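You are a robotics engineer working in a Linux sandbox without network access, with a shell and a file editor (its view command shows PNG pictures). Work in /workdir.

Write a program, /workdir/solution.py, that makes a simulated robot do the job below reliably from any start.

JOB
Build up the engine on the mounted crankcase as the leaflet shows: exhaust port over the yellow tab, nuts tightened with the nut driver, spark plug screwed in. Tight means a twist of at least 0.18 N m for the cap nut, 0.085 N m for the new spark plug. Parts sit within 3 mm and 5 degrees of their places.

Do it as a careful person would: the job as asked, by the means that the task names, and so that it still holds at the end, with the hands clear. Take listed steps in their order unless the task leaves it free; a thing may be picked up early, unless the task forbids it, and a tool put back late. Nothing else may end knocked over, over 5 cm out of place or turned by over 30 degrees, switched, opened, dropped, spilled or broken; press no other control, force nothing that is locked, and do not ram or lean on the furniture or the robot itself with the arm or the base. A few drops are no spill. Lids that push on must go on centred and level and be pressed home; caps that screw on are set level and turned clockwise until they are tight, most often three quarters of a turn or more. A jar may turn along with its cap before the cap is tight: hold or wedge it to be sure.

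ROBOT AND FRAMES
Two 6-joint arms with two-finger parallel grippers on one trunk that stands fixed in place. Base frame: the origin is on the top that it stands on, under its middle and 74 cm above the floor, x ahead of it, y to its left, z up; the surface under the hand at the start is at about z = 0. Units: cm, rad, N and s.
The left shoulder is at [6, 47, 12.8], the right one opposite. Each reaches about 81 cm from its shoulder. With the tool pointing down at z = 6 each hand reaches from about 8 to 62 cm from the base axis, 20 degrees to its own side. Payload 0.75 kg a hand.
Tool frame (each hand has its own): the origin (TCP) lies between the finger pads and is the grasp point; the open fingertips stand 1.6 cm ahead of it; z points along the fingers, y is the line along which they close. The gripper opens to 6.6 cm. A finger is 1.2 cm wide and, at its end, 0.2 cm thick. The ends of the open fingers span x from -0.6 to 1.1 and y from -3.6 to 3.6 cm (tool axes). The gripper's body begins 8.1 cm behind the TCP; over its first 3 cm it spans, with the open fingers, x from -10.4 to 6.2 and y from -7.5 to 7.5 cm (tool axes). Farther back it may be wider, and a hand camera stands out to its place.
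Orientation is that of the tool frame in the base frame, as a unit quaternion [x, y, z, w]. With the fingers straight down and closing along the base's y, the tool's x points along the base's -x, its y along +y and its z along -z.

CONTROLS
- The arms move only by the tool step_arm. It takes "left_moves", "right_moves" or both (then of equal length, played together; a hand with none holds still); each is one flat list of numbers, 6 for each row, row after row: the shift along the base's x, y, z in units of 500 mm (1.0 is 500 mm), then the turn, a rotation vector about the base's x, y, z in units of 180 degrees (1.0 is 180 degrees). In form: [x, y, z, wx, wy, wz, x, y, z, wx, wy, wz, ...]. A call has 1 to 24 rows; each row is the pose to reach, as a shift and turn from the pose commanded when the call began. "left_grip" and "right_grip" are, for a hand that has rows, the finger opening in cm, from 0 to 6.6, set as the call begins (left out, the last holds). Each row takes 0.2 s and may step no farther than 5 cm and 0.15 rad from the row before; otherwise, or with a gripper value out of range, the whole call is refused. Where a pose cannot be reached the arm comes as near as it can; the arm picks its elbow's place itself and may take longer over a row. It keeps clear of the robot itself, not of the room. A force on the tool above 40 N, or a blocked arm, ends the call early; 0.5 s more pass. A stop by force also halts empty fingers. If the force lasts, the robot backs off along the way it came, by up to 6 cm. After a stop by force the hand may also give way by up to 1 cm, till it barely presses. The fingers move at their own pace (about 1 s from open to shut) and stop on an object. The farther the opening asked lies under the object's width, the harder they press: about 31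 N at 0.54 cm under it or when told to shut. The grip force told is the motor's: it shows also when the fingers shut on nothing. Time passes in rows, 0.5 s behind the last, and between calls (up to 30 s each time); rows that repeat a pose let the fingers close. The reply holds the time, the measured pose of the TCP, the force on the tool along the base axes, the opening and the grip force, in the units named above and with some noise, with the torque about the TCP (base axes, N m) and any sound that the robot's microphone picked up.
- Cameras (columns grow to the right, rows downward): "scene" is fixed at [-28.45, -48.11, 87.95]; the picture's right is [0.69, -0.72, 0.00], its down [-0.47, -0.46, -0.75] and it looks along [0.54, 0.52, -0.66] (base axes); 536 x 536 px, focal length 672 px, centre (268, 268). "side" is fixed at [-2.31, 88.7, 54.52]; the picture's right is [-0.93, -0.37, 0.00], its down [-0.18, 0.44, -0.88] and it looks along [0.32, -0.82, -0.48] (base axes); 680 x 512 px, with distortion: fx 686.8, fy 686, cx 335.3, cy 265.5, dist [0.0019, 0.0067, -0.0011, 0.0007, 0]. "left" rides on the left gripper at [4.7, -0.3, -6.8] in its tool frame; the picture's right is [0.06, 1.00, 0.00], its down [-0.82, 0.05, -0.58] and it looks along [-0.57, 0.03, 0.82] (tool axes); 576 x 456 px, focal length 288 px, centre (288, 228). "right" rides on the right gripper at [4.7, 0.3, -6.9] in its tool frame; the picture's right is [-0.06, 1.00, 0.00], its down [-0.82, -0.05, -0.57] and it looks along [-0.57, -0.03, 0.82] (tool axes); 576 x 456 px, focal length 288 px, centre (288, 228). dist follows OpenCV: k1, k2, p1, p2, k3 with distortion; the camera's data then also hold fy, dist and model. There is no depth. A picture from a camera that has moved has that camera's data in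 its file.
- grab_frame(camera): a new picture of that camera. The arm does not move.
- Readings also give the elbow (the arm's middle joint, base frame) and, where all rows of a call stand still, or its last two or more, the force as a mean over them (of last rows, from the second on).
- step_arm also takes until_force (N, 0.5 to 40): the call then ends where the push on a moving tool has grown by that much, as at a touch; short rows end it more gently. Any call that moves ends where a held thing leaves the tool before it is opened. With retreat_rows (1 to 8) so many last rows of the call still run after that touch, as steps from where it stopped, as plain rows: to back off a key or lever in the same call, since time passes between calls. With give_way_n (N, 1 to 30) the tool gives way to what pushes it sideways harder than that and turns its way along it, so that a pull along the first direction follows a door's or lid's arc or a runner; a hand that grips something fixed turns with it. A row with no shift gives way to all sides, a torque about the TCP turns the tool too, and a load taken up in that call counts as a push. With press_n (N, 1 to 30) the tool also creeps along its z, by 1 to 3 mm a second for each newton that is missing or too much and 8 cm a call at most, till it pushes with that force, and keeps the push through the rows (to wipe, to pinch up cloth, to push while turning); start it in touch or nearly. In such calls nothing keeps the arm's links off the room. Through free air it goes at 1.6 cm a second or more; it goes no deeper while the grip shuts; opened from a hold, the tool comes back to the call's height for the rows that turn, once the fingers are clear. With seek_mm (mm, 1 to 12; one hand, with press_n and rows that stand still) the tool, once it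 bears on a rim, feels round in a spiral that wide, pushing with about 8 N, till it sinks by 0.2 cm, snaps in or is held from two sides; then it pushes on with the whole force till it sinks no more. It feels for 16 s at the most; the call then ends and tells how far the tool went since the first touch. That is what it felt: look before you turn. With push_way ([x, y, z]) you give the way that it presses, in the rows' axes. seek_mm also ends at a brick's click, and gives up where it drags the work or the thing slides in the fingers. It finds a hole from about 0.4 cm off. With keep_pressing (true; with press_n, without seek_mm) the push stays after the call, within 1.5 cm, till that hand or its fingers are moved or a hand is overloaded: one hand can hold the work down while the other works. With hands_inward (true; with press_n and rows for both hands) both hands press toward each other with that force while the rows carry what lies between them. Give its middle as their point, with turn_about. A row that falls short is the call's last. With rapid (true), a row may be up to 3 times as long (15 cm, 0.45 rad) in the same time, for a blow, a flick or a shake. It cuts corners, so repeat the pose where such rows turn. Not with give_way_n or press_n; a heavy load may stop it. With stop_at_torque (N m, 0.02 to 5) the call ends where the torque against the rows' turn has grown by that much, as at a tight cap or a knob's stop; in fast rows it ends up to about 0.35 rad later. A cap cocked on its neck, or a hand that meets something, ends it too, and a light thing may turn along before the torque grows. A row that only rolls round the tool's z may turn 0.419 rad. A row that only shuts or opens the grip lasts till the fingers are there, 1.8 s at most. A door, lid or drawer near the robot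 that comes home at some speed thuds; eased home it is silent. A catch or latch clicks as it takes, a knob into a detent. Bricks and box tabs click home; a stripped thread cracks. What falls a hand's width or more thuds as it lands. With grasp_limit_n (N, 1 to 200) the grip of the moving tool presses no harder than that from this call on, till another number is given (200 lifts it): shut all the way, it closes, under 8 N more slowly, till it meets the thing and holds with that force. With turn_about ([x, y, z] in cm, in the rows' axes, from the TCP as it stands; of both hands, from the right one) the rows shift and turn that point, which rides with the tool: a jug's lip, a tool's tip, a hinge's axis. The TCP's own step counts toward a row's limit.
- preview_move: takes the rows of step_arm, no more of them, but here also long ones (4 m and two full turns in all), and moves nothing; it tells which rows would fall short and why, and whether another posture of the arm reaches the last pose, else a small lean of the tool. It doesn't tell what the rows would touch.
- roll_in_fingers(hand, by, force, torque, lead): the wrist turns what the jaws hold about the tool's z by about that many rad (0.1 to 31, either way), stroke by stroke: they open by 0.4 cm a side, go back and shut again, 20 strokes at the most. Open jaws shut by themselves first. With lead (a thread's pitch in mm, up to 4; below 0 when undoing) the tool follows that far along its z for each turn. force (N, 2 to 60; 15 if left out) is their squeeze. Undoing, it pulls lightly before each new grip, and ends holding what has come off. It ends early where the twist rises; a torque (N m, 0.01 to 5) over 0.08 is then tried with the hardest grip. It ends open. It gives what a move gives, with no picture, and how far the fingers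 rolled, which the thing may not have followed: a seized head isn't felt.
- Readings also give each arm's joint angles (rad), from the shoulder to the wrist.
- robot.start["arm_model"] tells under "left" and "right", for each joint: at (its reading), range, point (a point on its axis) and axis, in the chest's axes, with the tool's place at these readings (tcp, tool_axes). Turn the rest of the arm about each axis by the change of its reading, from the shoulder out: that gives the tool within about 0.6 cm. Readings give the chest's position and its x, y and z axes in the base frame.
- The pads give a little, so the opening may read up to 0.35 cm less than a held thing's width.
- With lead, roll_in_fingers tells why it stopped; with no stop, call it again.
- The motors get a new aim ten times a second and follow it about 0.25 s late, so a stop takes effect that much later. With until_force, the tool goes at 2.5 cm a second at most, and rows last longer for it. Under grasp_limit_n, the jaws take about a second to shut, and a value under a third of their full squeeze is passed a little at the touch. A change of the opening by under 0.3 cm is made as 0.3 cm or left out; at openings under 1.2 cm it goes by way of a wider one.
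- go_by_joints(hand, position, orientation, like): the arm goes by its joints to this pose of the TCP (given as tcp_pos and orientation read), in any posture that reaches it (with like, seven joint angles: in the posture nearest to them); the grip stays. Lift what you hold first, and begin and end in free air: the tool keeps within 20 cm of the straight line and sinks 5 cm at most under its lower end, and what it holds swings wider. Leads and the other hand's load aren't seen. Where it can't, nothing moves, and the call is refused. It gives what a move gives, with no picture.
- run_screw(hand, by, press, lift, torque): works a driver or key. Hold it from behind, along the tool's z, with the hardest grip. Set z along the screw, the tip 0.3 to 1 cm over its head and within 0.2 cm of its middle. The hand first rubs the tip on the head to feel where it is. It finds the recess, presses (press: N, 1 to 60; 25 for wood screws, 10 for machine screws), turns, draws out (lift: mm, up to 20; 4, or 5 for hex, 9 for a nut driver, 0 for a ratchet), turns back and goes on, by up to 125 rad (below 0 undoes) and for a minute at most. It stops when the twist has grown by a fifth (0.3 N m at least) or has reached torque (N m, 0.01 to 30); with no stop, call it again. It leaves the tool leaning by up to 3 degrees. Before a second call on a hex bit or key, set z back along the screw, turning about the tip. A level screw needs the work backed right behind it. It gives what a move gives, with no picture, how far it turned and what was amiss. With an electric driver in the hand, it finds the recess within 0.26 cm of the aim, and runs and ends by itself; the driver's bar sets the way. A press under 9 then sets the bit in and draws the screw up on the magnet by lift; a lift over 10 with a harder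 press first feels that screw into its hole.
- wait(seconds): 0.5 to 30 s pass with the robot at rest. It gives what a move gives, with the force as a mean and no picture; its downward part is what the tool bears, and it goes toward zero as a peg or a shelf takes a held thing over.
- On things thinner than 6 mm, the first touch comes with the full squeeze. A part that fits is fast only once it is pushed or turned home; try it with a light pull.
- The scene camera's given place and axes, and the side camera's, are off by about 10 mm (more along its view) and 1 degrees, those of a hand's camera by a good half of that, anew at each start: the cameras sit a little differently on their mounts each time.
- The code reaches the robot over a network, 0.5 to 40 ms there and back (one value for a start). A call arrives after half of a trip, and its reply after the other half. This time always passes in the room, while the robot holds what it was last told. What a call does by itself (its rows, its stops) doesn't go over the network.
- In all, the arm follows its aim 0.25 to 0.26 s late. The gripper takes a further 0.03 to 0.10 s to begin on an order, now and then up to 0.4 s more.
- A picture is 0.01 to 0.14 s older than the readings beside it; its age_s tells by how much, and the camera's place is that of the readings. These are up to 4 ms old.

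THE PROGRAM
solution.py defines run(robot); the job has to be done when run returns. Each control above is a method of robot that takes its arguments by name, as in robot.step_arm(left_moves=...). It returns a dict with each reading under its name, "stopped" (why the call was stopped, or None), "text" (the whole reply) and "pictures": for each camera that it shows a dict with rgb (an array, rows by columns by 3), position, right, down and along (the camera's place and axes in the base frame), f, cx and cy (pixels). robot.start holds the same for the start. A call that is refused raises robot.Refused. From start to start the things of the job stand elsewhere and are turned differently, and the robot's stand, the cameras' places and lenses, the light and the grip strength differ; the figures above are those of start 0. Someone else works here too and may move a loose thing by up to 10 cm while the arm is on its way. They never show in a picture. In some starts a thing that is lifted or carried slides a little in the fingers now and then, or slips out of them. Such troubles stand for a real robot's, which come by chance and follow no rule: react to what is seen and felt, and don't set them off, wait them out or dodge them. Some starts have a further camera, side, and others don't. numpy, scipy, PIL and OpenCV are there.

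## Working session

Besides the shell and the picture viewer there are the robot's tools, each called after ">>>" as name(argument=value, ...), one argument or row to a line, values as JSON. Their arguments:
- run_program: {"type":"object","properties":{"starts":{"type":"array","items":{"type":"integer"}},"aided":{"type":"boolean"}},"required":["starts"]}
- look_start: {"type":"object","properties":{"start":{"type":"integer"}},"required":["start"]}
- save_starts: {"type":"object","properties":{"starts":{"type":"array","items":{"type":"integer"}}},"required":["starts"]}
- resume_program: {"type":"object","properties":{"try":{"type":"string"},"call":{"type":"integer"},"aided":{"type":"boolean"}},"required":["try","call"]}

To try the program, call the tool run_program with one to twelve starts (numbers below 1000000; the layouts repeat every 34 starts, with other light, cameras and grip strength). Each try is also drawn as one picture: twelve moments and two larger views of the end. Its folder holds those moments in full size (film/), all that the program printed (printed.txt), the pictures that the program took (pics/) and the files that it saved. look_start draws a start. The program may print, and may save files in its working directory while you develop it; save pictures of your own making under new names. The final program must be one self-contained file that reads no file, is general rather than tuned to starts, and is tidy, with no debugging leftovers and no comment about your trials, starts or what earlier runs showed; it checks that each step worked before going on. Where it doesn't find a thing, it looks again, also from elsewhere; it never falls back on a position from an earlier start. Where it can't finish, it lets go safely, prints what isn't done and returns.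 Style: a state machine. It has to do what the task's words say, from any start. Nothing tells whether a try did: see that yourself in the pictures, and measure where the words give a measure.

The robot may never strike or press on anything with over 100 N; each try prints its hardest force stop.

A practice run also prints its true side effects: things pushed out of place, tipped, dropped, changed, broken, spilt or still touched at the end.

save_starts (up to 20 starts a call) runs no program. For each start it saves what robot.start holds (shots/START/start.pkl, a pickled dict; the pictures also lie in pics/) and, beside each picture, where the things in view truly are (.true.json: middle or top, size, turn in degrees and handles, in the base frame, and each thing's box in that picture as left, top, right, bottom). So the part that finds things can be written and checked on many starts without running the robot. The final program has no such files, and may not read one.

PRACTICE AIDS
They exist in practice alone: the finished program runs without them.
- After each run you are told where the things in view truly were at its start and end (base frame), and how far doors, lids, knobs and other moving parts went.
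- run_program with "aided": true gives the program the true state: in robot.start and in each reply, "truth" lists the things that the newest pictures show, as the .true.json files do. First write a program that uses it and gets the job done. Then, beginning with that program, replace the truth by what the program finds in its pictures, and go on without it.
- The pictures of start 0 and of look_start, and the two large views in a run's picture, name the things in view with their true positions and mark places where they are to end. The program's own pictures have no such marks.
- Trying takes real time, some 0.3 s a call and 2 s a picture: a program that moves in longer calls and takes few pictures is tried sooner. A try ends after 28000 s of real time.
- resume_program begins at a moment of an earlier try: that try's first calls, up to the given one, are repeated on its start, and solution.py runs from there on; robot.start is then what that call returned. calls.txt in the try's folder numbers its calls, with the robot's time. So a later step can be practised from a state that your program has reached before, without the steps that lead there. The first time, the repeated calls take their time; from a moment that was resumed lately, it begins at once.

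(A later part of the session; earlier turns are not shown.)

```bash
cd /workdir; cat src/c_view.py src/d_calibrate.py src/e_outline.py
```

```text
# ----------------------------------------------------------------------------- pictures

FOCAL, CENTRE, COLUMNS, ROWS = 288.0, vec(287.5, 227.5), 576, 456
TIP_Z, TIP_X = 1.6, 0.35


def camera_pose(picture):
    u, _, vt = np.linalg.svd(np.array([picture["right"], picture["down"], picture["along"]], float).T)
    return Pose(picture["position"], u @ vt)


def project(camera, points):
    local = camera.local(points)
    return FOCAL * local[..., :2] / np.maximum(local[..., 2:], 0.5) + CENTRE


def sample(image, pixels):
    """The image's values at pixel places (rows by columns by 2)."""
    pixels = np.asarray(pixels, np.float32)
    return cv2.remap(image, pixels[..., 0], pixels[..., 1], cv2.INTER_LINEAR, borderMode=cv2.BORDER_REPLICATE)


def finger_edges(width, side):
    """Start and end of a finger's three outer edges as its camera sees them (tool frame)."""
    inner, outer = side * width / 2, side * (width / 2 + 0.11)
    top, low = vec(0.854, inner, TIP_Z), vec(-0.161, inner, TIP_Z)
    back = vec(0.854, outer, TIP_Z)
    along_back, along_low = vec(0.191, side * 0.467, -1), vec(-0.36, side * 0.1, -1)
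    return [(back + 0.15 * along_back, back + 3.0 * along_back),
            (low + 0.2 * (top - low), top + 0.15 * (low - top)),
            (low + 4.5 * along_low, low + 0.2 * along_low)]


class View:
    """A picture of a hand camera, with the arm's posture when it was taken."""

    def __init__(self, arm, picture):
        self.arm, self.width = arm, arm.width
        self.rgb = np.ascontiguousarray(picture["rgb"], np.uint8)
        self.read, self.given = arm.read.moved(-arm.bias), camera_pose(picture)
        self.place()

    def place(self, margin=5):
        """Takes the camera's pose and the fingers' outline from the arm's calibration."""
        self.q = self.arm.ideal_joints(self.given @ self.arm.mount.inv())
        self.tool, self.camera = self.arm.tool_at(self.q), self.arm.camera_at(self.q)
        hidden = np.zeros((ROWS, COLUMNS), np.uint8)
        for side in (-1, 1):
            (back, far_back), _, (far_low, low) = (project(self.arm.camera_on_tool(), np.array(edge))
                                                   for edge in finger_edges(self.width, side))
            knuckle = far_back + 0.15 * (far_back - back)
            outline = [back - 0.06 * (far_back - back), knuckle, knuckle + (side * 200, -12), knuckle + (side * 900, 200),
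                       low + 4 * (far_low - low), low - 0.05 * (far_low - low)]
            cv2.fillPoly(hidden, [np.round(outline).astype(np.int32)], 1)
        self.free = 1 - cv2.dilate(hidden, np.ones((2 * margin + 1,) * 2, np.uint8))
        self.free[[0, 1, -2, -1]] = self.free[:, [0, 1, -2, -1]] = 0

    def project(self, points):
        return project(self.camera, points)

    def shows(self, pixels):
        column, row = np.moveaxis(np.clip(np.round(pixels), 0, (COLUMNS - 1, ROWS - 1)).astype(int), -1, 0)
        return self.free[row, column] > 0

    def rays(self, pixels):
        return unit(np.concatenate([(pixels - CENTRE) / FOCAL, np.ones_like(pixels[..., :1])], -1) @ self.camera.R.T)

    def colours(self, points):
        return sample(self.rgb, self.project(points)[None])[0].astype(float)


def find_edges(image, pixels, normals, reach, polarity=0):
    """How far along each normal the best edge lies, and its contrast. Polarity 1 asks for dark to light."""
    steps = np.arange(-reach - 1.5, reach + 1.6, 0.5)
    along = normals[:, ::-1] * (1, -1)
    profile = sum(sample(image, (pixels + k * along)[:, None] + steps[:, None] * normals[:, None]).astype(np.float32)
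                  for k in (-1, 0, 1)) / 3
    rise = profile[:, 4:] - profile[:, :-4]
    contrast = np.maximum(polarity * rise.mean(-1), 0) if polarity else np.sqrt((rise ** 2).mean(-1))
    left, middle, right = contrast[:, :-2], contrast[:, 1:-1], contrast[:, 2:]
    steps = steps[3:-3]
    score = np.where((middle >= left) & (middle > right), np.sqrt(middle) * np.exp(-0.5 * (steps / reach) ** 2), 0)
    pick = np.arange(len(pixels)), score.argmax(1)
    bend = np.minimum(left[pick] - 2 * middle[pick] + right[pick], -1e-3)
    return steps[pick[1]] + np.clip(0.25 * (left[pick] - right[pick]) / bend, -0.3, 0.3), middle[pick] * (score[pick] > 0)


def image_normals(camera, points, tangents):
    pixels = project(camera, points)
    along = unit(project(camera, points + 0.05 * tangents) - pixels)
    return pixels, along[:, ::-1] * (1, -1)


def pixel_gradient(camera, points):
    """How the pixel of each point moves with the point (n by 2 by 3)."""
    local = camera.local(points)
    depth = np.maximum(local[:, 2], 0.5)[:, None]
    return FOCAL / depth[..., None] * (camera.R.T[:2] - (local[:, :2] / depth)[..., None] * camera.R[:, 2])


# ----------------------------------------------------------------------------- calibration

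CALIBRATION_SPREAD = np.r_[vec(1, 0.7, 0.7, 3, 3, 3) * DEG, [0.6] * 3, [0.5 * DEG] * 3, [0.12] * 3, [0.25 * DEG] * 2]


def table_mask(rgb):
    red, green, blue = np.moveaxis(cv2.GaussianBlur(rgb, (0, 0), 1).astype(np.float32) + 1, -1, 0)
    return ((green > 1.06 * red) & (green < 1.7 * red) & (green > 1.04 * blue) & (green > 50)).astype(np.uint8)


def feature_tracks(views):
    """Spots seen in several views, each as a list of (view, pixel, whether it lies on the table top)."""
    sift, matcher = cv2.SIFT_create(contrastThreshold=0.008, enable_precise_upscale=True), cv2.BFMatcher()
    lens = np.array([[FOCAL, 0, CENTRE[0]], [0, FOCAL, CENTRE[1]], [0, 0, 1]])
    pixels, looks, on_table, parent = [], [], [], {}
    for view in views:
        grey = cv2.cvtColor(view.rgb, cv2.COLOR_RGB2GRAY)
        spots, descriptors = sift.detectAndCompute(grey, cv2.erode(view.free, np.ones((9, 9))))
        room = cv2.distanceTransform(table_mask(view.rgb), cv2.DIST_L2, 3)
        pixels.append(np.array([s.pt for s in spots]))
        looks.append(descriptors)
        on_table.append([room[int(s.pt[1]), int(s.pt[0])] > 1.5 * s.size + 2 for s in spots])

    def root(item):
        while parent.setdefault(item, item) != item:
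            item = parent[item]
        return item

    for a, b in itertools.combinations([k for k in range(len(views)) if len(pixels[k]) > 12], 2):
        pairs = np.array([(m.queryIdx, m.trainIdx) for m, rival in matcher.knnMatch(looks[a], looks[b], k=2)
                          if m.distance < 0.75 * rival.distance])
        if len(pairs) >= 12:
            _, agree = cv2.findEssentialMat(pixels[a][pairs[:, 0]], pixels[b][pairs[:, 1]], lens, cv2.RANSAC, 0.999, 0.8, 300)
            if agree is not None and agree.sum() >= 10:
                for i, j in pairs[agree.ravel() > 0]:
                    parent[root((a, i))] = root((b, j))
    tracks = {}
    for k, i in list(parent):
        tracks.setdefault(root((k, i)), []).append((k, pixels[k][i], on_table[k][i]))
    return [track for track in tracks.values() if len({k for k, _, _ in track}) == len(track)]


def rough_mount(arm, width, image):
    """The shift of the camera on its mount that puts the open fingers' tips where the picture shows them."""
    grey = cv2.GaussianBlur(image[..., 1], (0, 0), 1)
    dark = cv2.morphologyEx((grey < 0.55 * np.median(grey[:150])).astype(np.uint8), cv2.MORPH_OPEN, np.ones((3, 3)))
    labels, tips = cv2.connectedComponents(dark)[1], []
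    for columns in (slice(60, 280), slice(296, 516)):
        half = labels[:, columns]
        rows, cols = np.nonzero(half == 1 + np.bincount(half[300:].ravel(), minlength=2)[1:].argmax())
        if not len(rows):
            raise Trouble("the %s camera does not show the fingers" % arm.side)
        tips.append((columns.start + cols[rows == rows.min()].mean(), rows.min() - 1))
    corners, shift = np.array([(0.854, side * (width / 2 + 0.11), TIP_Z) for side in (-1, 1)]), np.zeros(3)
    for _ in range(4):
        camera = arm.mount.moved(shift)
        shift += np.linalg.lstsq(pixel_gradient(camera, corners).reshape(4, 3), (project(camera, corners) - tips).ravel(),
                                 rcond=None)[0]
    return shift


def fit_mount(arm, outlines):
    """Fits the camera's mount to the fingers' edges in (opening, picture) pairs. Returns its information matrix."""
    arm.calibration[6:12] = np.r_[rough_mount(arm, *outlines[0]), 0, 0, 0]
    for reach in (8, 6, 4, 3, 2, 2):
        camera, H = arm.camera_on_tool(), np.diag(CALIBRATION_SPREAD[6:12] ** -2)
        g = H @ arm.calibration[6:12]
        for (width, image), side in itertools.product(outlines, (-1, 1)):
            inside = project(camera, vec(0.3, side * (width / 2 + 0.6), -0.4))
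            for (start, end), count in zip(finger_edges(width, side), (20, 10, 20)):
                points = np.linspace(start, end, count)
                pixels, normals = image_normals(camera, points, unit(end - start))
                normals *= np.sign(((pixels - inside) * normals).sum(1))[:, None]
                offsets, contrast = find_edges(image, pixels, normals, reach, polarity=1)
                moves = np.einsum("ni,nij->nj", normals, pixel_gradient(camera, points))
                rates = np.c_[-moves, np.cross(moves, points - camera.p)]
                weight = (contrast > 15) * (5 / reach) ** 2 / (1 + (3 * offsets / reach) ** 2)
                H += rates.T * weight @ rates
                g -= rates.T * weight @ offsets
        arm.calibration[6:12] -= np.linalg.solve(H, g)
    return H


def calibrate(arms, views, finger_views):
    """Bundle adjustment of both arms' calibrations. Returns the spots' places and the median miss in pixels."""
    prior = np.diag(np.tile(CALIBRATION_SPREAD ** -2, 2))
    for k, arm in enumerate(arms):
        own = [view for view in views if view.arm is arm]
        outlines = [(own[-1].width, np.percentile([view.rgb for view in own], 60, 0).astype(np.uint8))]
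        outlines += [(view.width, view.rgb) for view in finger_views if view.arm is arm]
        arm.calibration = np.zeros(17)
        arm.learn_bias(own)
        prior[17 * k + 6:17 * k + 12, 17 * k + 6:17 * k + 12] = fit_mount(arm, outlines)
        for view in own:
            view.place()
    spots, flat, seen = [], [], []
    for track in feature_tracks(views):
        across = [np.eye(3) - np.outer(ray, ray) for ray in (views[k].rays(pixel) for k, pixel, _ in track)]
        if np.linalg.eigvalsh(sum(across))[0] > 0.015:
            spot = np.linalg.solve(sum(across), sum(m @ views[k].camera.p for m, (k, _, _) in zip(across, track)))
            if -8 < spot[2] < 30:
                seen += [(k, len(spots), *pixel) for k, pixel, _ in track]
                spots.append(spot)
                flat.append(all(on_table for _, _, on_table in track))
    if len(spots) < 60:
        raise Trouble("the pictures show too little to calibrate the arms")
    spots, flat, seen = np.array(spots), np.array(flat), np.array(seen)
    view_of, spot_of, pixels = seen[:, 0].astype(int), seen[:, 1].astype(int), seen[:, 2:]
    owner = [arms.index(view.arm) for view in views]
    first = np.array([arm.calibration for arm in arms])
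    state = first.copy()
    for step in range(26):
        scale = max(0.6, 20 * 0.7 ** step)
        if step % 6 == 0:
            twists = np.zeros((len(views), 6, 2, 17))
            for twist, view, k in zip(twists, views, owner):
                twist[:, k] = jacobian(lambda c: view.arm.camera_at(view.q, c), state[k])
        miss, by_spot, by_state = np.zeros((len(seen), 2)), np.zeros((len(seen), 2, 3)), np.zeros((len(seen), 2, 34))
        for index, (view, k) in enumerate(zip(views, owner)):
            rows, camera = view_of == index, view.arm.camera_at(view.q, state[k])
            points = spots[spot_of[rows]]
            miss[rows], by_spot[rows] = project(camera, points) - pixels[rows], pixel_gradient(camera, points)
            by_state[rows] = np.concatenate([-by_spot[rows], by_spot[rows] @ skew(points - camera.p)], 2) \
                @ twists[index].reshape(6, 34)
        weight = 2 * (1 + (norm(miss) / scale) ** 2) ** (-0.5 if step < 14 else -1)
        by_spot, by_state, wmiss = by_spot * weight[:, None, None], by_state * weight[:, None, None], miss * weight[:, None]
        spot_h, spot_g, link = np.tile(np.eye(3) * 1e-3, (len(spots), 1, 1)), np.zeros((len(spots), 3)), np.zeros((len(spots), 34, 3))
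        np.add.at(spot_h, spot_of, by_spot.transpose(0, 2, 1) @ by_spot)
        np.add.at(spot_g, spot_of, np.einsum("nij,ni->nj", by_spot, wmiss))
        np.add.at(link, spot_of, by_state.transpose(0, 2, 1) @ by_spot)
        level = flat * (20 / scale) ** 2 / (1 + (4 * spots[:, 2] / scale) ** 2) ** 2
        spot_h[:, 2, 2] += level
        spot_g[:, 2] += level * spots[:, 2]
        spot_h, rates = np.linalg.inv(spot_h), by_state.reshape(-1, 34)
        H = rates.T @ rates + prior - np.einsum("mij,mkj->ik", link @ spot_h, link)
        g = rates.T @ wmiss.ravel() + prior @ (state - first).ravel() - np.einsum("mij,mj->i", link @ spot_h, spot_g)
        change = -np.linalg.solve(H, g)
        state += change.reshape(2, 17)
        spots -= np.einsum("mij,mj->mi", spot_h, spot_g + change @ link)
    for arm, calibration in zip(arms, state):
        arm.calibration = calibration
    for view in views:
        view.place()
    worst = np.zeros(len(spots))
    np.maximum.at(worst, spot_of, norm(miss))
    return spots[worst < 1.0], float(np.median(norm(miss)))


# ----------------------------------------------------------------------------- shapes and their outlines

Fit = collections.namedtuple("Fit", "pose share count")


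def ring(radius, z, corners=24, centre=(0, 0)):
    """A regular polygon whose sides touch a circle; one side faces +y."""
    angles = np.pi / 2 + (np.arange(corners) + 0.5) * 2 * np.pi / corners
    return np.c_[centre + radius / np.cos(np.pi / corners) * np.c_[np.cos(angles), np.sin(angles)], np.full(corners, z)]


def square(half_x, half_y, z, rounding=0.0):
    if not rounding:
        return ring(1, z, 4) * (half_x, half_y, 1)
    points = ring(rounding, z)
    return points + np.sign(points) * (half_x - rounding, half_y - rounding, 0)


def block(low, high):
    """A box as a solid."""
    middle, half = np.add(low, high) / 2, np.subtract(high, low) / 2
    return [middle + square(half[0], half[1], z) for z in (-half[2], half[2])]


def turned(*profile, corners=24, centre=(0, 0)):
    """The solids between successive (radius, height) pairs."""
    rings = [ring(radius, z, corners, centre) for radius, z in profile]
    return list(zip(rings, rings[1:]))


class Shape:
    """Convex solids, each between a lower and an upper ring of corners, and flat rings drawn on them as marks.

    Mute solids hide what lies behind them, but their own edges are not looked for.
    """

    def __init__(self, solids=(), marks=(), mute=(), gap=0.15):
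        edges, self.planes = [], []
        for k, (low, high) in enumerate([*solids, *mute]):
            ahead = np.roll(low, -1, 0), np.roll(high, -1, 0)
            sides = unit(np.cross(ahead[0] - low, high - low))
            caps = [sign * unit(np.cross(rim, after).sum(0)) for sign, rim, after in zip((-1, 1), (low, high), ahead)]
            normals = np.r_[sides, caps]
            self.planes.append((normals, (normals * np.r_[low, low[:1], high[:1]]).sum(1)))
            if k < len(solids):
                edges += zip(low, high, np.roll(sides, 1, 0), sides)
                for rim, after, cap in zip((low, high), ahead, caps):
                    edges += zip(rim, after, sides, itertools.repeat(cap))
        for mark in marks:
            edges += zip(mark, np.roll(mark, -1, 0), itertools.repeat(Z), itertools.repeat(-Z))
        samples, run = [], 0.0
        for start, end, one, other in edges:
            length = norm(end - start)
            samples += [(start + (end - start) * along / length, unit(end - start), one, other)
                        for along in np.arange((gap / 2 - run) % gap, length, gap)]
            run += length
        self.samples = np.array(samples).reshape(-1, 4, 3)

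    def hides(self, points, eye):
        hidden = np.zeros(len(points), bool)
        for normals, offsets in self.planes:
            depth, rate = offsets - 0.02 - points @ normals.T, (eye - points) @ normals.T + 1e-9
            cut = depth / rate
            hidden |= np.where(rate < 0, cut, 0).max(1) < np.where(rate > 0, cut, 1).min(1)
        return hidden

    def outline(self, eye):
        """The points and tangents of the edges that show from an eye (in the shape's own frame)."""
        points, tangents, one, other = self.samples.transpose(1, 0, 2)
        facing = [((eye - points) * normals).sum(1) > 0 for normals in (one, other)]
        shown = np.flatnonzero(np.where((one * other).sum(1) < 0.9, facing[0] | facing[1], facing[0] != facing[1]))
        shown = shown[~self.hides(points[shown], eye)]
        return points[shown], tangents[shown]


def match_outline(view, shape, pose, reach):
    """The outline's visible points with their normals in the picture, and the edges found along these."""
    points, tangents = shape.outline(pose.local(view.camera.p))
    points = pose(points)
    pixels, normals = image_normals(view.camera, points, tangents @ pose.R.T)
    shown = view.shows(pixels) & view.shows(pixels + min(reach, 3) * normals) & view.shows(pixels - min(reach, 3) * normals)
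    if not shown.any():
        return points[:0], normals[:0], np.zeros(0), np.zeros(0)
    return (points[shown], normals[shown], *find_edges(view.rgb, pixels[shown], normals[shown], reach))


def fit_outline(views, shape, pose, spread, reaches=(6, 4, 2.5, 2), axes=np.eye(3)):
    """Moves a thing's pose till its outline lies on the edges in the views.

    spread is how far the pose may be off: shifts along and turns about the given axes. Returns the pose, the share
    of the visible outline that the pictures bear out, and the number of such points.
    """
    frame = np.kron(np.eye(2), axes)
    first, stiffness = pose, frame / np.maximum(spread, 1e-4) ** 2 @ frame.T
    for reach in reaches:
        rates, offsets, strong = [], [], []
        for view in views:
            points, normals, found, contrast = match_outline(view, shape, pose, reach)
            moves = np.einsum("ni,nij->nj", normals, pixel_gradient(view.camera, points))
            rates.append(np.c_[moves, np.cross(points - pose.p, moves)])
            offsets.append(found)
            strong.append(np.clip((contrast - 4) / 12, 0, 1))
        rates, offsets, strong = map(np.concatenate, (rates, offsets, strong))
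        if len(offsets) < 12:
            return Fit(first, 0.0, 0.0)
        change, drift = np.zeros(6), first.to(pose)
        for scale in (reach, reach / 2, reach / 3, reach / 4):
            weight = strong / (1 + ((offsets - rates @ change) / scale) ** 2) ** 2 / max(scale, 1) ** 2
            change = np.linalg.solve(rates.T * weight @ rates + stiffness, rates.T * weight @ offsets - stiffness @ drift)
        pose = pose.moved(change[:3], change[3:])
    borne = strong * (abs(offsets - rates @ change) < 1.2)
    return Fit(pose, float(borne.mean()), float(borne.sum()))
```

```bash
cd /workdir; cat src/f_things.py src/h_plan.py src/k_job.py
```

```text
# ----------------------------------------------------------------------------- the things of the job
# Each thing's frame has its origin in the middle of its underside and z along its axis.

PLATE_TOP, DECK, PISTON_TOP, STUD_TOP = 0.8, 9.8, 12.5, 17.6
GASKET, BARREL, HEAD_PLATE, HEAD, NUT, PLUG, DRIVER = 0.15, 5.4, 1.22, 2.62, 1.45, 5.68, 13.8
BARREL_SEAT = DECK + GASKET
HEAD_SEAT = BARREL_SEAT + BARREL + GASKET
NUT_SEAT, PLUG_SEAT = HEAD_SEAT + HEAD_PLATE, HEAD_SEAT + HEAD
STUDS = 2.15 * np.array([(1, 1), (-1, -1), (-1, 1), (1, -1)])
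CRANKCASE_BOXES = [((-5.8, -7, 0), (5.8, 7, PLATE_TOP)), ((-3.9, -3.1, 0), (3.9, 3.1, 7.5)), ((-3, -3, 0), (3, 3, DECK)),
                   ((-4.7, -1.5, 8), (-3, 1.5, 9.6)), ((-4.1, 3, 1.5), (4.1, 6.6, 9.1)), ((-0.6, 6, 4.5), (0.6, 8.2, 5.7)),
                   ((-2.7, -5.9, 2.4), (2.7, -3, 7.8)), ((-0.9, -7.6, 4.2), (0.9, -5, 6))]
STUD_BOXES = [((x - 0.35, y - 0.35, DECK), (x + 0.35, y + 0.35, STUD_TOP)) for x, y in STUDS]


def flange(half, z, bore):
    return [square(half, half, z, 0.6), ring(bore, z)] + [ring(0.435, z, centre=stud) for stud in STUDS]


def head_fins():
    fins = []
    for k, y in itertools.product(range(4), (-0.72, 0, 0.72)):
        low, high = block((1.0, y - 0.07, HEAD_PLATE - 0.1), (2.95, y + 0.07, HEAD - 0.05))
        high[high[:, 0] > 2, 2] -= 0.35
        fins.append([upright((0, 0, 0), k * np.pi / 2)(rim) for rim in (low, high)])
    return fins


SHAPES = {
    "crankcase": Shape([rod for stud in STUDS for rod in turned((0.345, DECK), (0.335, STUD_TOP), centre=stud)],
                       [square(3, 3, DECK, 0.6), ring(2.0, PISTON_TOP), square(5.75, 7, PLATE_TOP)],
                       [block(np.add(low, 0.2), np.subtract(high, 0.2)) for low, high in CRANKCASE_BOXES[1:]]
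                       + turned((1.95, DECK), (1.95, PISTON_TOP)), 0.28),
    "base gasket": Shape(marks=flange(2.95, GASKET, 2.14), gap=0.2),
    "head gasket": Shape(marks=flange(2.95, GASKET, 2.04), gap=0.2),
    "barrel": Shape(marks=flange(3.0, BARREL, 2.04), mute=[block((-2.7, -2.7, 0), (2.7, 2.7, BARREL))], gap=0.2),
    "head": Shape([(square(3, 3, 0, 0.62), square(3, 3, HEAD_PLATE, 0.62))] + turned((1.3, HEAD_PLATE - 0.1), (1.3, HEAD)),
                  [ring(0.74, HEAD)] + flange(3, HEAD_PLATE, 1)[2:], head_fins(), 0.2),
    "cap nut": Shape(turned((0.65, 0), (0.65, 1.16), corners=6) + turned((0.47, 1.16), (0.4, NUT)), [ring(0.35, 0)], gap=0.08),
    "spark plug": Shape(turned((0.65, 0), (0.65, 1.09)) + turned((0.93, 1.09), (0.93, 1.3))
                        + turned((0.95, 1.3), (0.95, 2.38), corners=6) + turned((0.64, 2.38), (0.55, 4.9))
                        + turned((0.27, 4.9), (0.27, PLUG)), gap=0.12),
    "nut driver": Shape(turned((0.95, 0), (0.95, 2.4), (0.39, 2.85), (0.39, 6))
                        + turned((0.7, 6), (1.29, 6.7), (1.29, 13.3), (1.04, DRIVER), corners=6), gap=0.2)}


class Thing:
    """Something on the table: its boxes for the planner, and where it is."""

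    def __init__(self, name, boxes):
        self.name, self.boxes, self.pose = name, boxes, None

    @property
    def shape(self):
        return SHAPES[self.name]


class Part(Thing):
    """A square part that goes over the four studs."""

    def __init__(self, name, boxes, seat, grip_height, width, squeeze, turns):
        super().__init__(name, boxes)
        self.seat, self.grip_height, self.width, self.squeeze, self.turns = seat, grip_height, width, squeeze, turns


def make_parts():
    """The parts in the leaflet's order. The barrel's exhaust port is on its -x side, like the crankcase's tab."""
    sheet = [((-2.95, -2.95, 0), (2.95, 2.95, GASKET))]
    return [Part("base gasket", sheet, DECK, -0.45, 5.9, 14, 4),
            Part("barrel", [((-3, -3, 0), (3, 3, BARREL)), ((-4.1, -1.4, 0.5), (-3, 1.4, 3))], BARREL_SEAT, 3.2, 6.0, 200, 1),
            Part("head gasket", sheet, HEAD_SEAT - GASKET, -0.45, 5.9, 14, 4),
            Part("head", [((-3, -3, 0), (3, 3, HEAD_PLATE)), ((-3, -0.8, 0), (3, 0.8, HEAD)), ((-0.8, -3, 0), (0.8, 3, HEAD))],
                 HEAD_SEAT, 0.6, 6.0, 200, 4)]


# ----------------------------------------------------------------------------- keeping clear


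def box_points(low, high, gap=2.0):
    axes = [np.linspace(a, b, 2 + int((b - a) / gap)) for a, b in zip(low, high)]
    points = np.array(list(itertools.product(*axes)))
    return points[np.any((points == low) | (points == high), 1)]


HAND_BODY = np.concatenate([box_points((-2.6, -7.5, -10.2), (2.6, 7.5, -8.1)), box_points((3, -1.2, -9), (6.3, 1.2, -6.9)),
                            box_points((-10.4, -2.5, -14), (-3.5, 2.5, -10.3), 2.6),
                            box_points((-3.5, -3.3, -22), (3.5, 3.3, -10), 4)])
FINGER_SECTIONS = [(0, 0.85, 0.11), (0.5, 0.95, 0.35), (1.1, 1.06, 0.62), (2, 1.24, 1.05), (3, 1.45, 1.5),
                   (4.2, 2.0, 2.1), (5.6, 2.6, 3.0), (7.5, 1.8, 3.0)]
JOINT_LEVERS = vec(50, 50, 38, 20, 20, 12)
ROBOT_BOXES = [(Pose(), (-5, -5, 0), (5, 5, 4.8)), (Pose(), (-4, -3.6, 0), (3.6, 3.6, 11)),
               (Pose((0, 0, 8), turn(-0.38 * Y)), (-2.4, -2.2, 0), (2.4, 2.2, 70))] \
    + [box for y in (-47, 47) for box in ((Pose((6, y, 0)), (-10.5, -10.5, 0), (10.5, 10.5, 1.5)),
                                          (Pose((6, y, 0)), (-6.5, -6.5, 0), (6.5, 6.5, 16)))]


def finger_points(width):
    return np.array([(x, side * (width / 2 + y), TIP_Z - back) for back, top, thick in FINGER_SECTIONS
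                     for x in np.linspace(-0.16 - 0.36 * min(back, 6), top, 3) for y in (0.1 * back, thick) for side in (-1, 1)])


class Room:
    """The obstacles at one moment, as boxes."""

    def __init__(self, boxes):
        self.R = np.array([pose.R for pose, _, _ in boxes])
        self.centre = np.array([pose(np.add(low, high) / 2) for pose, low, high in boxes])
        self.half = np.array([np.subtract(high, low) / 2 for _, low, high in boxes])

    def distance(self, points):
        """From each point to the nearest box; below zero inside."""
        beyond = abs((points - self.centre[:, None]) @ self.R) - self.half[:, None]
        return (norm(np.maximum(beyond, 0)) + np.minimum(beyond.max(-1), 0)).min(0)

    def gaps(self, arm, tool, width):
        """How clear the fingers are, and how clear the hand's body and the forearm."""
        elbow, wrist, _ = arm.links(arm.joints_for(tool))
        body = tool(HAND_BODY)
        return (self.distance(tool(finger_points(width))).min(),
                min(self.distance(body).min(), body[:, 2].min(), self.distance(np.linspace(wrist, elbow, 8)[:6]).min() - 4))

    def clearance(self, arm, tool, width, load=None):
        points = tool(finger_points(width) if load is None else np.r_[finger_points(width), load])
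        return min(self.gaps(arm, tool, width)[1], self.distance(points).min(), points[:, 2].min())


def hand_at(point, yaw, pitch=0.0, lean=0.0):
    """The tool pose that has the middle of the fingertips at a point."""
    R = pointing_down(yaw, pitch, lean)
    return Pose(point - R @ vec(TIP_X, 0, TIP_Z), R)


def strain(arm, tool):
    """Zero in an easy posture, growing toward the joints' limits, and infinite beyond them."""
    q = arm.joints_for(tool)
    room = np.minimum(q - JOINT_LOW, JOINT_HIGH - q)
    return np.inf if room.min() < 0 else float((np.maximum(1 - room / 0.35, 0) ** 2).sum())


def arm_boxes(arm):
    """An arm as an obstacle for the other one."""
    elbow, wrist, _ = arm.links(arm.q)
    boxes = [(arm.tool, (-3, -7.5, -10.5), (6.5, 7.5, -6.5)), (arm.tool, (-10.5, -3.5, -23), (3.5, 3.5, -10)),
             (arm.tool, (-2.5, -5.5, -7), (2.5, 5.5, TIP_Z))]
    for start, end in ((arm.shoulder, elbow), (elbow, wrist)):
        boxes.append((Pose(start, axes_along(end - start)), (-4.5, -4.5, -4), (4.5, 4.5, norm(end - start) + 3)))
    return boxes


def route(arm, room, goal, width, load=None, margin=2.5):
    """Joint angles to pass through on a clear way to the goal: a lazily checked road map with random stops."""
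    ends, chance = [arm.tool, goal], np.random.default_rng(0)
    tight = [min(margin, 0.8 * room.clearance(arm, end, width, load) - 0.05) for end in ends]

    def clear(q):
        tool = arm.tool_at(q)
        need = min([margin] + [gap + 0.2 * norm(end.to(tool) * (1, 1, 1, 8, 8, 8)) for gap, end in zip(tight, ends)])
        return room.clearance(arm, tool, width, load) >= need

    def passable(a, b):
        count = 2 + int(abs(b - a) @ JOINT_LEVERS / 2.5)
        return all(clear(a + (b - a) * k / count) for k in chance.permutation(np.arange(1, count)))

    nodes, known = [arm.q, arm.joints_for(goal)], {}
    fresh = [arm.joints_for(end.moved(far * way)) for end in ends for way in (Z, -end.R[:, 2]) for far in (3, 6, 10, 15, 21)]
    for _ in range(6):
        nodes += [q for q in fresh if np.all(q > JOINT_LOW) and np.all(q < JOINT_HIGH) and clear(q)]
        lengths = norm((np.array(nodes)[:, None] - nodes) * JOINT_LEVERS) + 6
        for _ in range(150):
            for pair, good in known.items():
                if not good:
                    lengths[pair] = lengths[pair[::-1]] = 0
            before = csgraph.dijkstra(lengths, indices=1, return_predecessors=True)[1]
            if before[0] < 0:
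                break
            way = [0]
            while way[-1] != 1:
                way.append(before[way[-1]])
            for pair in zip(way, way[1:]):
                if pair not in known:
                    known[pair] = passable(nodes[pair[0]], nodes[pair[1]])
                if not known[pair]:
                    break
            else:
                return [nodes[k] for k in way[1:]]
        fresh = [nodes[0] + chance.uniform(-0.2, 1.2, 6) * (nodes[1] - nodes[0])
                 + chance.normal((0, -0.25, -0.1, 0, 0, 0), (0.2, 0.25, 0.3, 0.3, 0.3, 0.3)) for _ in range(25)]
    raise Trouble("the %s arm has no clear way" % arm.side)


# ----------------------------------------------------------------------------- the job

SURVEY = [(37, 44, 30, 90, -5, 0), (29, 17, 30, 80, 25, 0), (17, 22, 30, 40, 25, 0), (28, 33, 30, -30, -5, -15),
          (30, 36, 30, -90, 25, 15), (16, 13, 30, 160, -5, 0), (38, 16, 30, 180, 25, 15), (35, 25, 30, 180, 25, 0)]


class Job:
    """What the robot knows, and the skills that it works with."""

    def __init__(self, robot):
        self.arms = [Arm(robot, "left"), Arm(robot, "right")]
        self.views, self.finger_views = [], []
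        self.crankcase = Thing("crankcase", CRANKCASE_BOXES + STUD_BOXES + [((-2, -2, 0), (2, 2, PISTON_TOP))])
        self.parts = make_parts()
        self.others = []
        self.seen_by = {}
        self.held = None

    def things(self):
        return [self.crankcase] + self.parts + self.others

    def other(self, arm):
        return self.arms[arm.side == "left"]

    def room(self, *ignored, beside=None):
        """The obstacles without the ignored things; beside an arm, the other arm is one too."""
        return Room(ROBOT_BOXES + (arm_boxes(self.other(beside)) if beside else [])
                    + [(thing.pose, low, high) for thing in self.things() for low, high in thing.boxes
                       if thing.pose is not None and thing not in ignored])

    def park(self, arm):
        goal = Pose((30, -52 * arm.sign, 33), pointing_down(0))
        if norm(arm.tool.p - goal.p) > 6:
            self.travel(arm, goal)

    def travel(self, arm, goal, grip=None, held=None):
        """Takes the hand to a pose on a clear way. held is the thing in the hand and its pose in the tool's frame."""
        if goal.p[1] * arm.sign > -32:
            self.park(self.other(arm))
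        load = held and held[1](np.concatenate([box_points(low, high) for low, high in held[0].boxes]))
        for q in route(arm, self.room(*(held or ())[:1], beside=arm), goal, max(arm.width, grip or 0), load):
            arm.swing(arm.tool_at(q), grip)

    def survey(self):
        for arm in self.arms:
            arm.anchor()
        for arm in self.arms:
            arm.swing(Pose((30, -49 * arm.sign, 31), pointing_down(0)), OPEN)
        for arm in self.arms:
            for k, (x, y, z, yaw, pitch, lean) in enumerate(SURVEY):
                mirror = -arm.sign
                arm.swing(Pose((x, mirror * y, z), pointing_down(mirror * yaw * DEG, pitch * DEG, mirror * lean * DEG)))
                self.views.append(arm.look())
                if k == 0:
                    arm.set_grip(2.0)
                    self.finger_views.append(arm.look())
                    arm.set_grip(OPEN)
            arm.swing(Pose((30, -49 * arm.sign, 31), pointing_down(0)))
        self.spots, miss = calibrate(self.arms, self.views, self.finger_views)
        return miss

    def viewpoint(self, arm, point, yaw, distance=15.0, pitches=(15, 0, 28, -12, -25), turns=(0, 20, -20, 45, -45, 90, -90, 135, -135, 180)):
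        """A clear pose from which the arm's camera sees the point, with the hand as near to the yaw as may be."""
        room = self.room()
        for farther, aside, pitch in itertools.product((0, 4, 9), turns, pitches):
            R = pointing_down(yaw + aside * DEG, pitch * DEG)
            tool = Pose(point - R @ arm.camera_on_tool()((distance + farther) * unit(vec(0, -0.3, 1))), R)
            if strain(arm, tool) < 0.5 and room.clearance(arm, tool, OPEN) > 1.5:
                return tool
        return None

    def look_at(self, arm, point, yaw, **options):
        tool = self.viewpoint(arm, point, yaw, **options)
        if tool is None:
            raise Trouble("the %s hand finds no place to look from" % arm.side)
        self.travel(arm, tool, OPEN)
        return arm.look()

    def measure_crankcase(self):
        close = []
        for arm in self.arms:
            point = self.crankcase.pose((0, 0, 14.5))
            outward = np.arctan2(*(point - arm.shoulder)[1::-1])
            for aside, pitches in ((0, (-10, -25)), (60, (10, -10, -25)), (120, (25, 35)), (-60, (-10, -25)), (-120, (25, 35))):
                tool = self.viewpoint(arm, point, outward + aside * DEG, 15, pitches, (0, -15 * np.sign(aside), -30 * np.sign(aside)))
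                if tool is not None:
                    self.travel(arm, tool, OPEN)
                    close.append(arm.look())
        self.views += close
        self.spots, miss = calibrate(self.arms, self.views, self.finger_views)
        self.crankcase.pose, share, _ = fit_outline(close, self.crankcase.shape, self.crankcase.pose,
                                                 vec(1, 1, 0.1, 0.002, 0.002, 0.1), (10, 8, 6, 4, 3, 2))
        for arm in self.arms:
            self.seen_by[arm.side], share, _ = fit_outline([view for view in close if view.arm is arm], self.crankcase.shape,
                                                        self.crankcase.pose, vec(0.2, 0.2, 0.2, 0.003, 0.003, 0.02), (3, 2, 2))
            trace("crank", arm.side, len([v for v in close if v.arm is arm]), self.seen_by[arm.side].p, turn_of(self.seen_by[arm.side].R) / DEG, share, miss)

    # parts

    def seat_poses(self, arm, part):
        return [self.seen_by[arm.side] @ upright(part.seat * Z, k * np.pi / 2) for k in range(part.turns)]

    def plan_part(self, part):
        """The best (arm, part in the tool's frame, seat) with which one hand takes the part to its seat."""
        room, plans = self.room(part), []
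        for arm, k, pitch in itertools.product(self.arms, range(4), (0, -12, 12, -24, 24, -35)):
            tool = hand_at(part.pose(part.grip_height * Z), part.pose.yaw + k * np.pi / 2, pitch * DEG)
            cost = abs(pitch) / 30 + strain(arm, tool) + strain(arm, tool.raised(5))
            if cost == np.inf:
                continue
            gaps = np.min([room.gaps(arm, tool.raised(h), OPEN) for h in (0, 1.5, 4, 8)], 0)
            if gaps[0] < 0.15 or gaps[1] < 0.8:
                continue
            cost += 2 * max(0, 1 - gaps[1] / 2.5)
            grasp = tool.inv() @ part.pose
            for seat in self.seat_poses(arm, part):
                low = seat @ grasp.inv()
                high = low.raised(STUD_TOP + 2.5 - part.seat)
                total = cost + 2 * strain(arm, high) + strain(arm, low)
                if total < np.inf and room.gaps(arm, low, OPEN)[1] > 0.6:
                    plans.append((total, arm, grasp, seat))
        trace("plans", part.name, len(plans))
        return min(plans, key=lambda plan: plan[0])[1:] if plans else None

    def take_part(self, part):
        arm, grasp, seat = self.plan_part(part)
        height = max(high[2] for _, high in part.boxes)
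        view = self.look_at(arm, part.pose(height * Z), (part.pose @ grasp.inv()).yaw + np.pi)
        part.pose, share, _ = fit_outline([view], part.shape, part.pose, vec(1, 1, 0.03, 0.002, 0.002, 0.1), (12, 8, 6, 4, 2.5, 2))
        trace("seen", part.name, arm.side, part.pose.p, part.pose.yaw / DEG, share)
        rise = height - part.grip_height
        self.travel(arm, (part.pose @ grasp.inv()).raised(rise + 3.5), OPEN)
        arm.glide((part.pose @ grasp.inv()).raised(rise + 1.8), 0.9)
        near = arm.look()
        part.pose, share, _ = fit_outline([view, near], part.shape, part.pose, vec(0.3, 0.3, 0.2, 0.005, 0.005, 0.05), (6, 4, 2.5, 2))
        trace("seen", part.name, arm.side, part.pose.p, part.pose.yaw / DEG, share)
        arm.descend(part.pose @ grasp.inv(), TIP_Z * Z, [rise + 0.6, rise - 0.3, 0])
        arm.set_grip(0, part.squeeze)
        grasp = arm.tool.inv() @ part.pose
        trace("width", arm.width, arm.reply[arm.side + "_finger_force"])
        arm.glide(arm.tool.raised(4), 1.0)
        return arm, self.grasp_seen(arm, part, grasp), seat

    def grasp_seen(self, arm, part, grasp, spread=vec(0.3, 0.2, 0.3, 0.02, 0.1, 0.03)):
        view, best = arm.look(), None
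        for pivot in (0, 8, -8, 16, -16, 24, -24, 32, -32, 40, -40):
            guess = view.tool @ Pose(TIP_Z * Z, turn(pivot * DEG * Y)) @ Pose(-TIP_Z * Z) @ grasp
            fit = fit_outline([view], part.shape, guess, spread, (16, 12, 8, 6, 4, 2.5, 2), view.tool.R)
            if best is None or fit.share * fit.count > 1.1 * best.share * best.count:
                best = fit
            if best.share > 0.55:
                break
        trace("in hand", (view.tool @ grasp).to(best.pose)[:3], (view.tool @ grasp).to(best.pose)[3:] / DEG, best.share, arm.width, pivot)
        return view.tool.inv() @ best.pose

    def set_part(self, arm, part, grasp, seat):
        gap = STUD_TOP - part.seat
        self.travel(arm, (seat @ grasp.inv()).raised(gap + 2.5), held=(part, grasp))
        for attempt in range(4):
            grasp = self.grasp_seen(arm, part, grasp)
            low = seat @ grasp.inv()
            arm.descend(low.raised(gap), grasp.p, [1.4, 0.6], 0.05)
            arm.press(-Z, 8, seek_mm=5)
            miss = (arm.tool @ grasp).to(seat)
            trace("sought", -miss[2], gap, miss[:2], miss[3:] / DEG, arm.force)
            now = self.grasp_seen(arm, part, grasp)
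            if (arm.tool @ now).p[2] < seat.p[2] + gap - 0.5:
                break
            arm.glide(low.raised(gap + 2.5), 0.8)
            arm.anchor()
        arm.set_grip(OPEN, 200)
        trace("opened", (arm.tool @ grasp).to(seat)[:3])
        part.pose = seat
        arm.glide(low.raised(gap + 3.5 - part.grip_height), 1.5)
        before = arm.read
        arm.anchor()
        trace("anchor", before.to(arm.read)[:3])
        arm.look()
```

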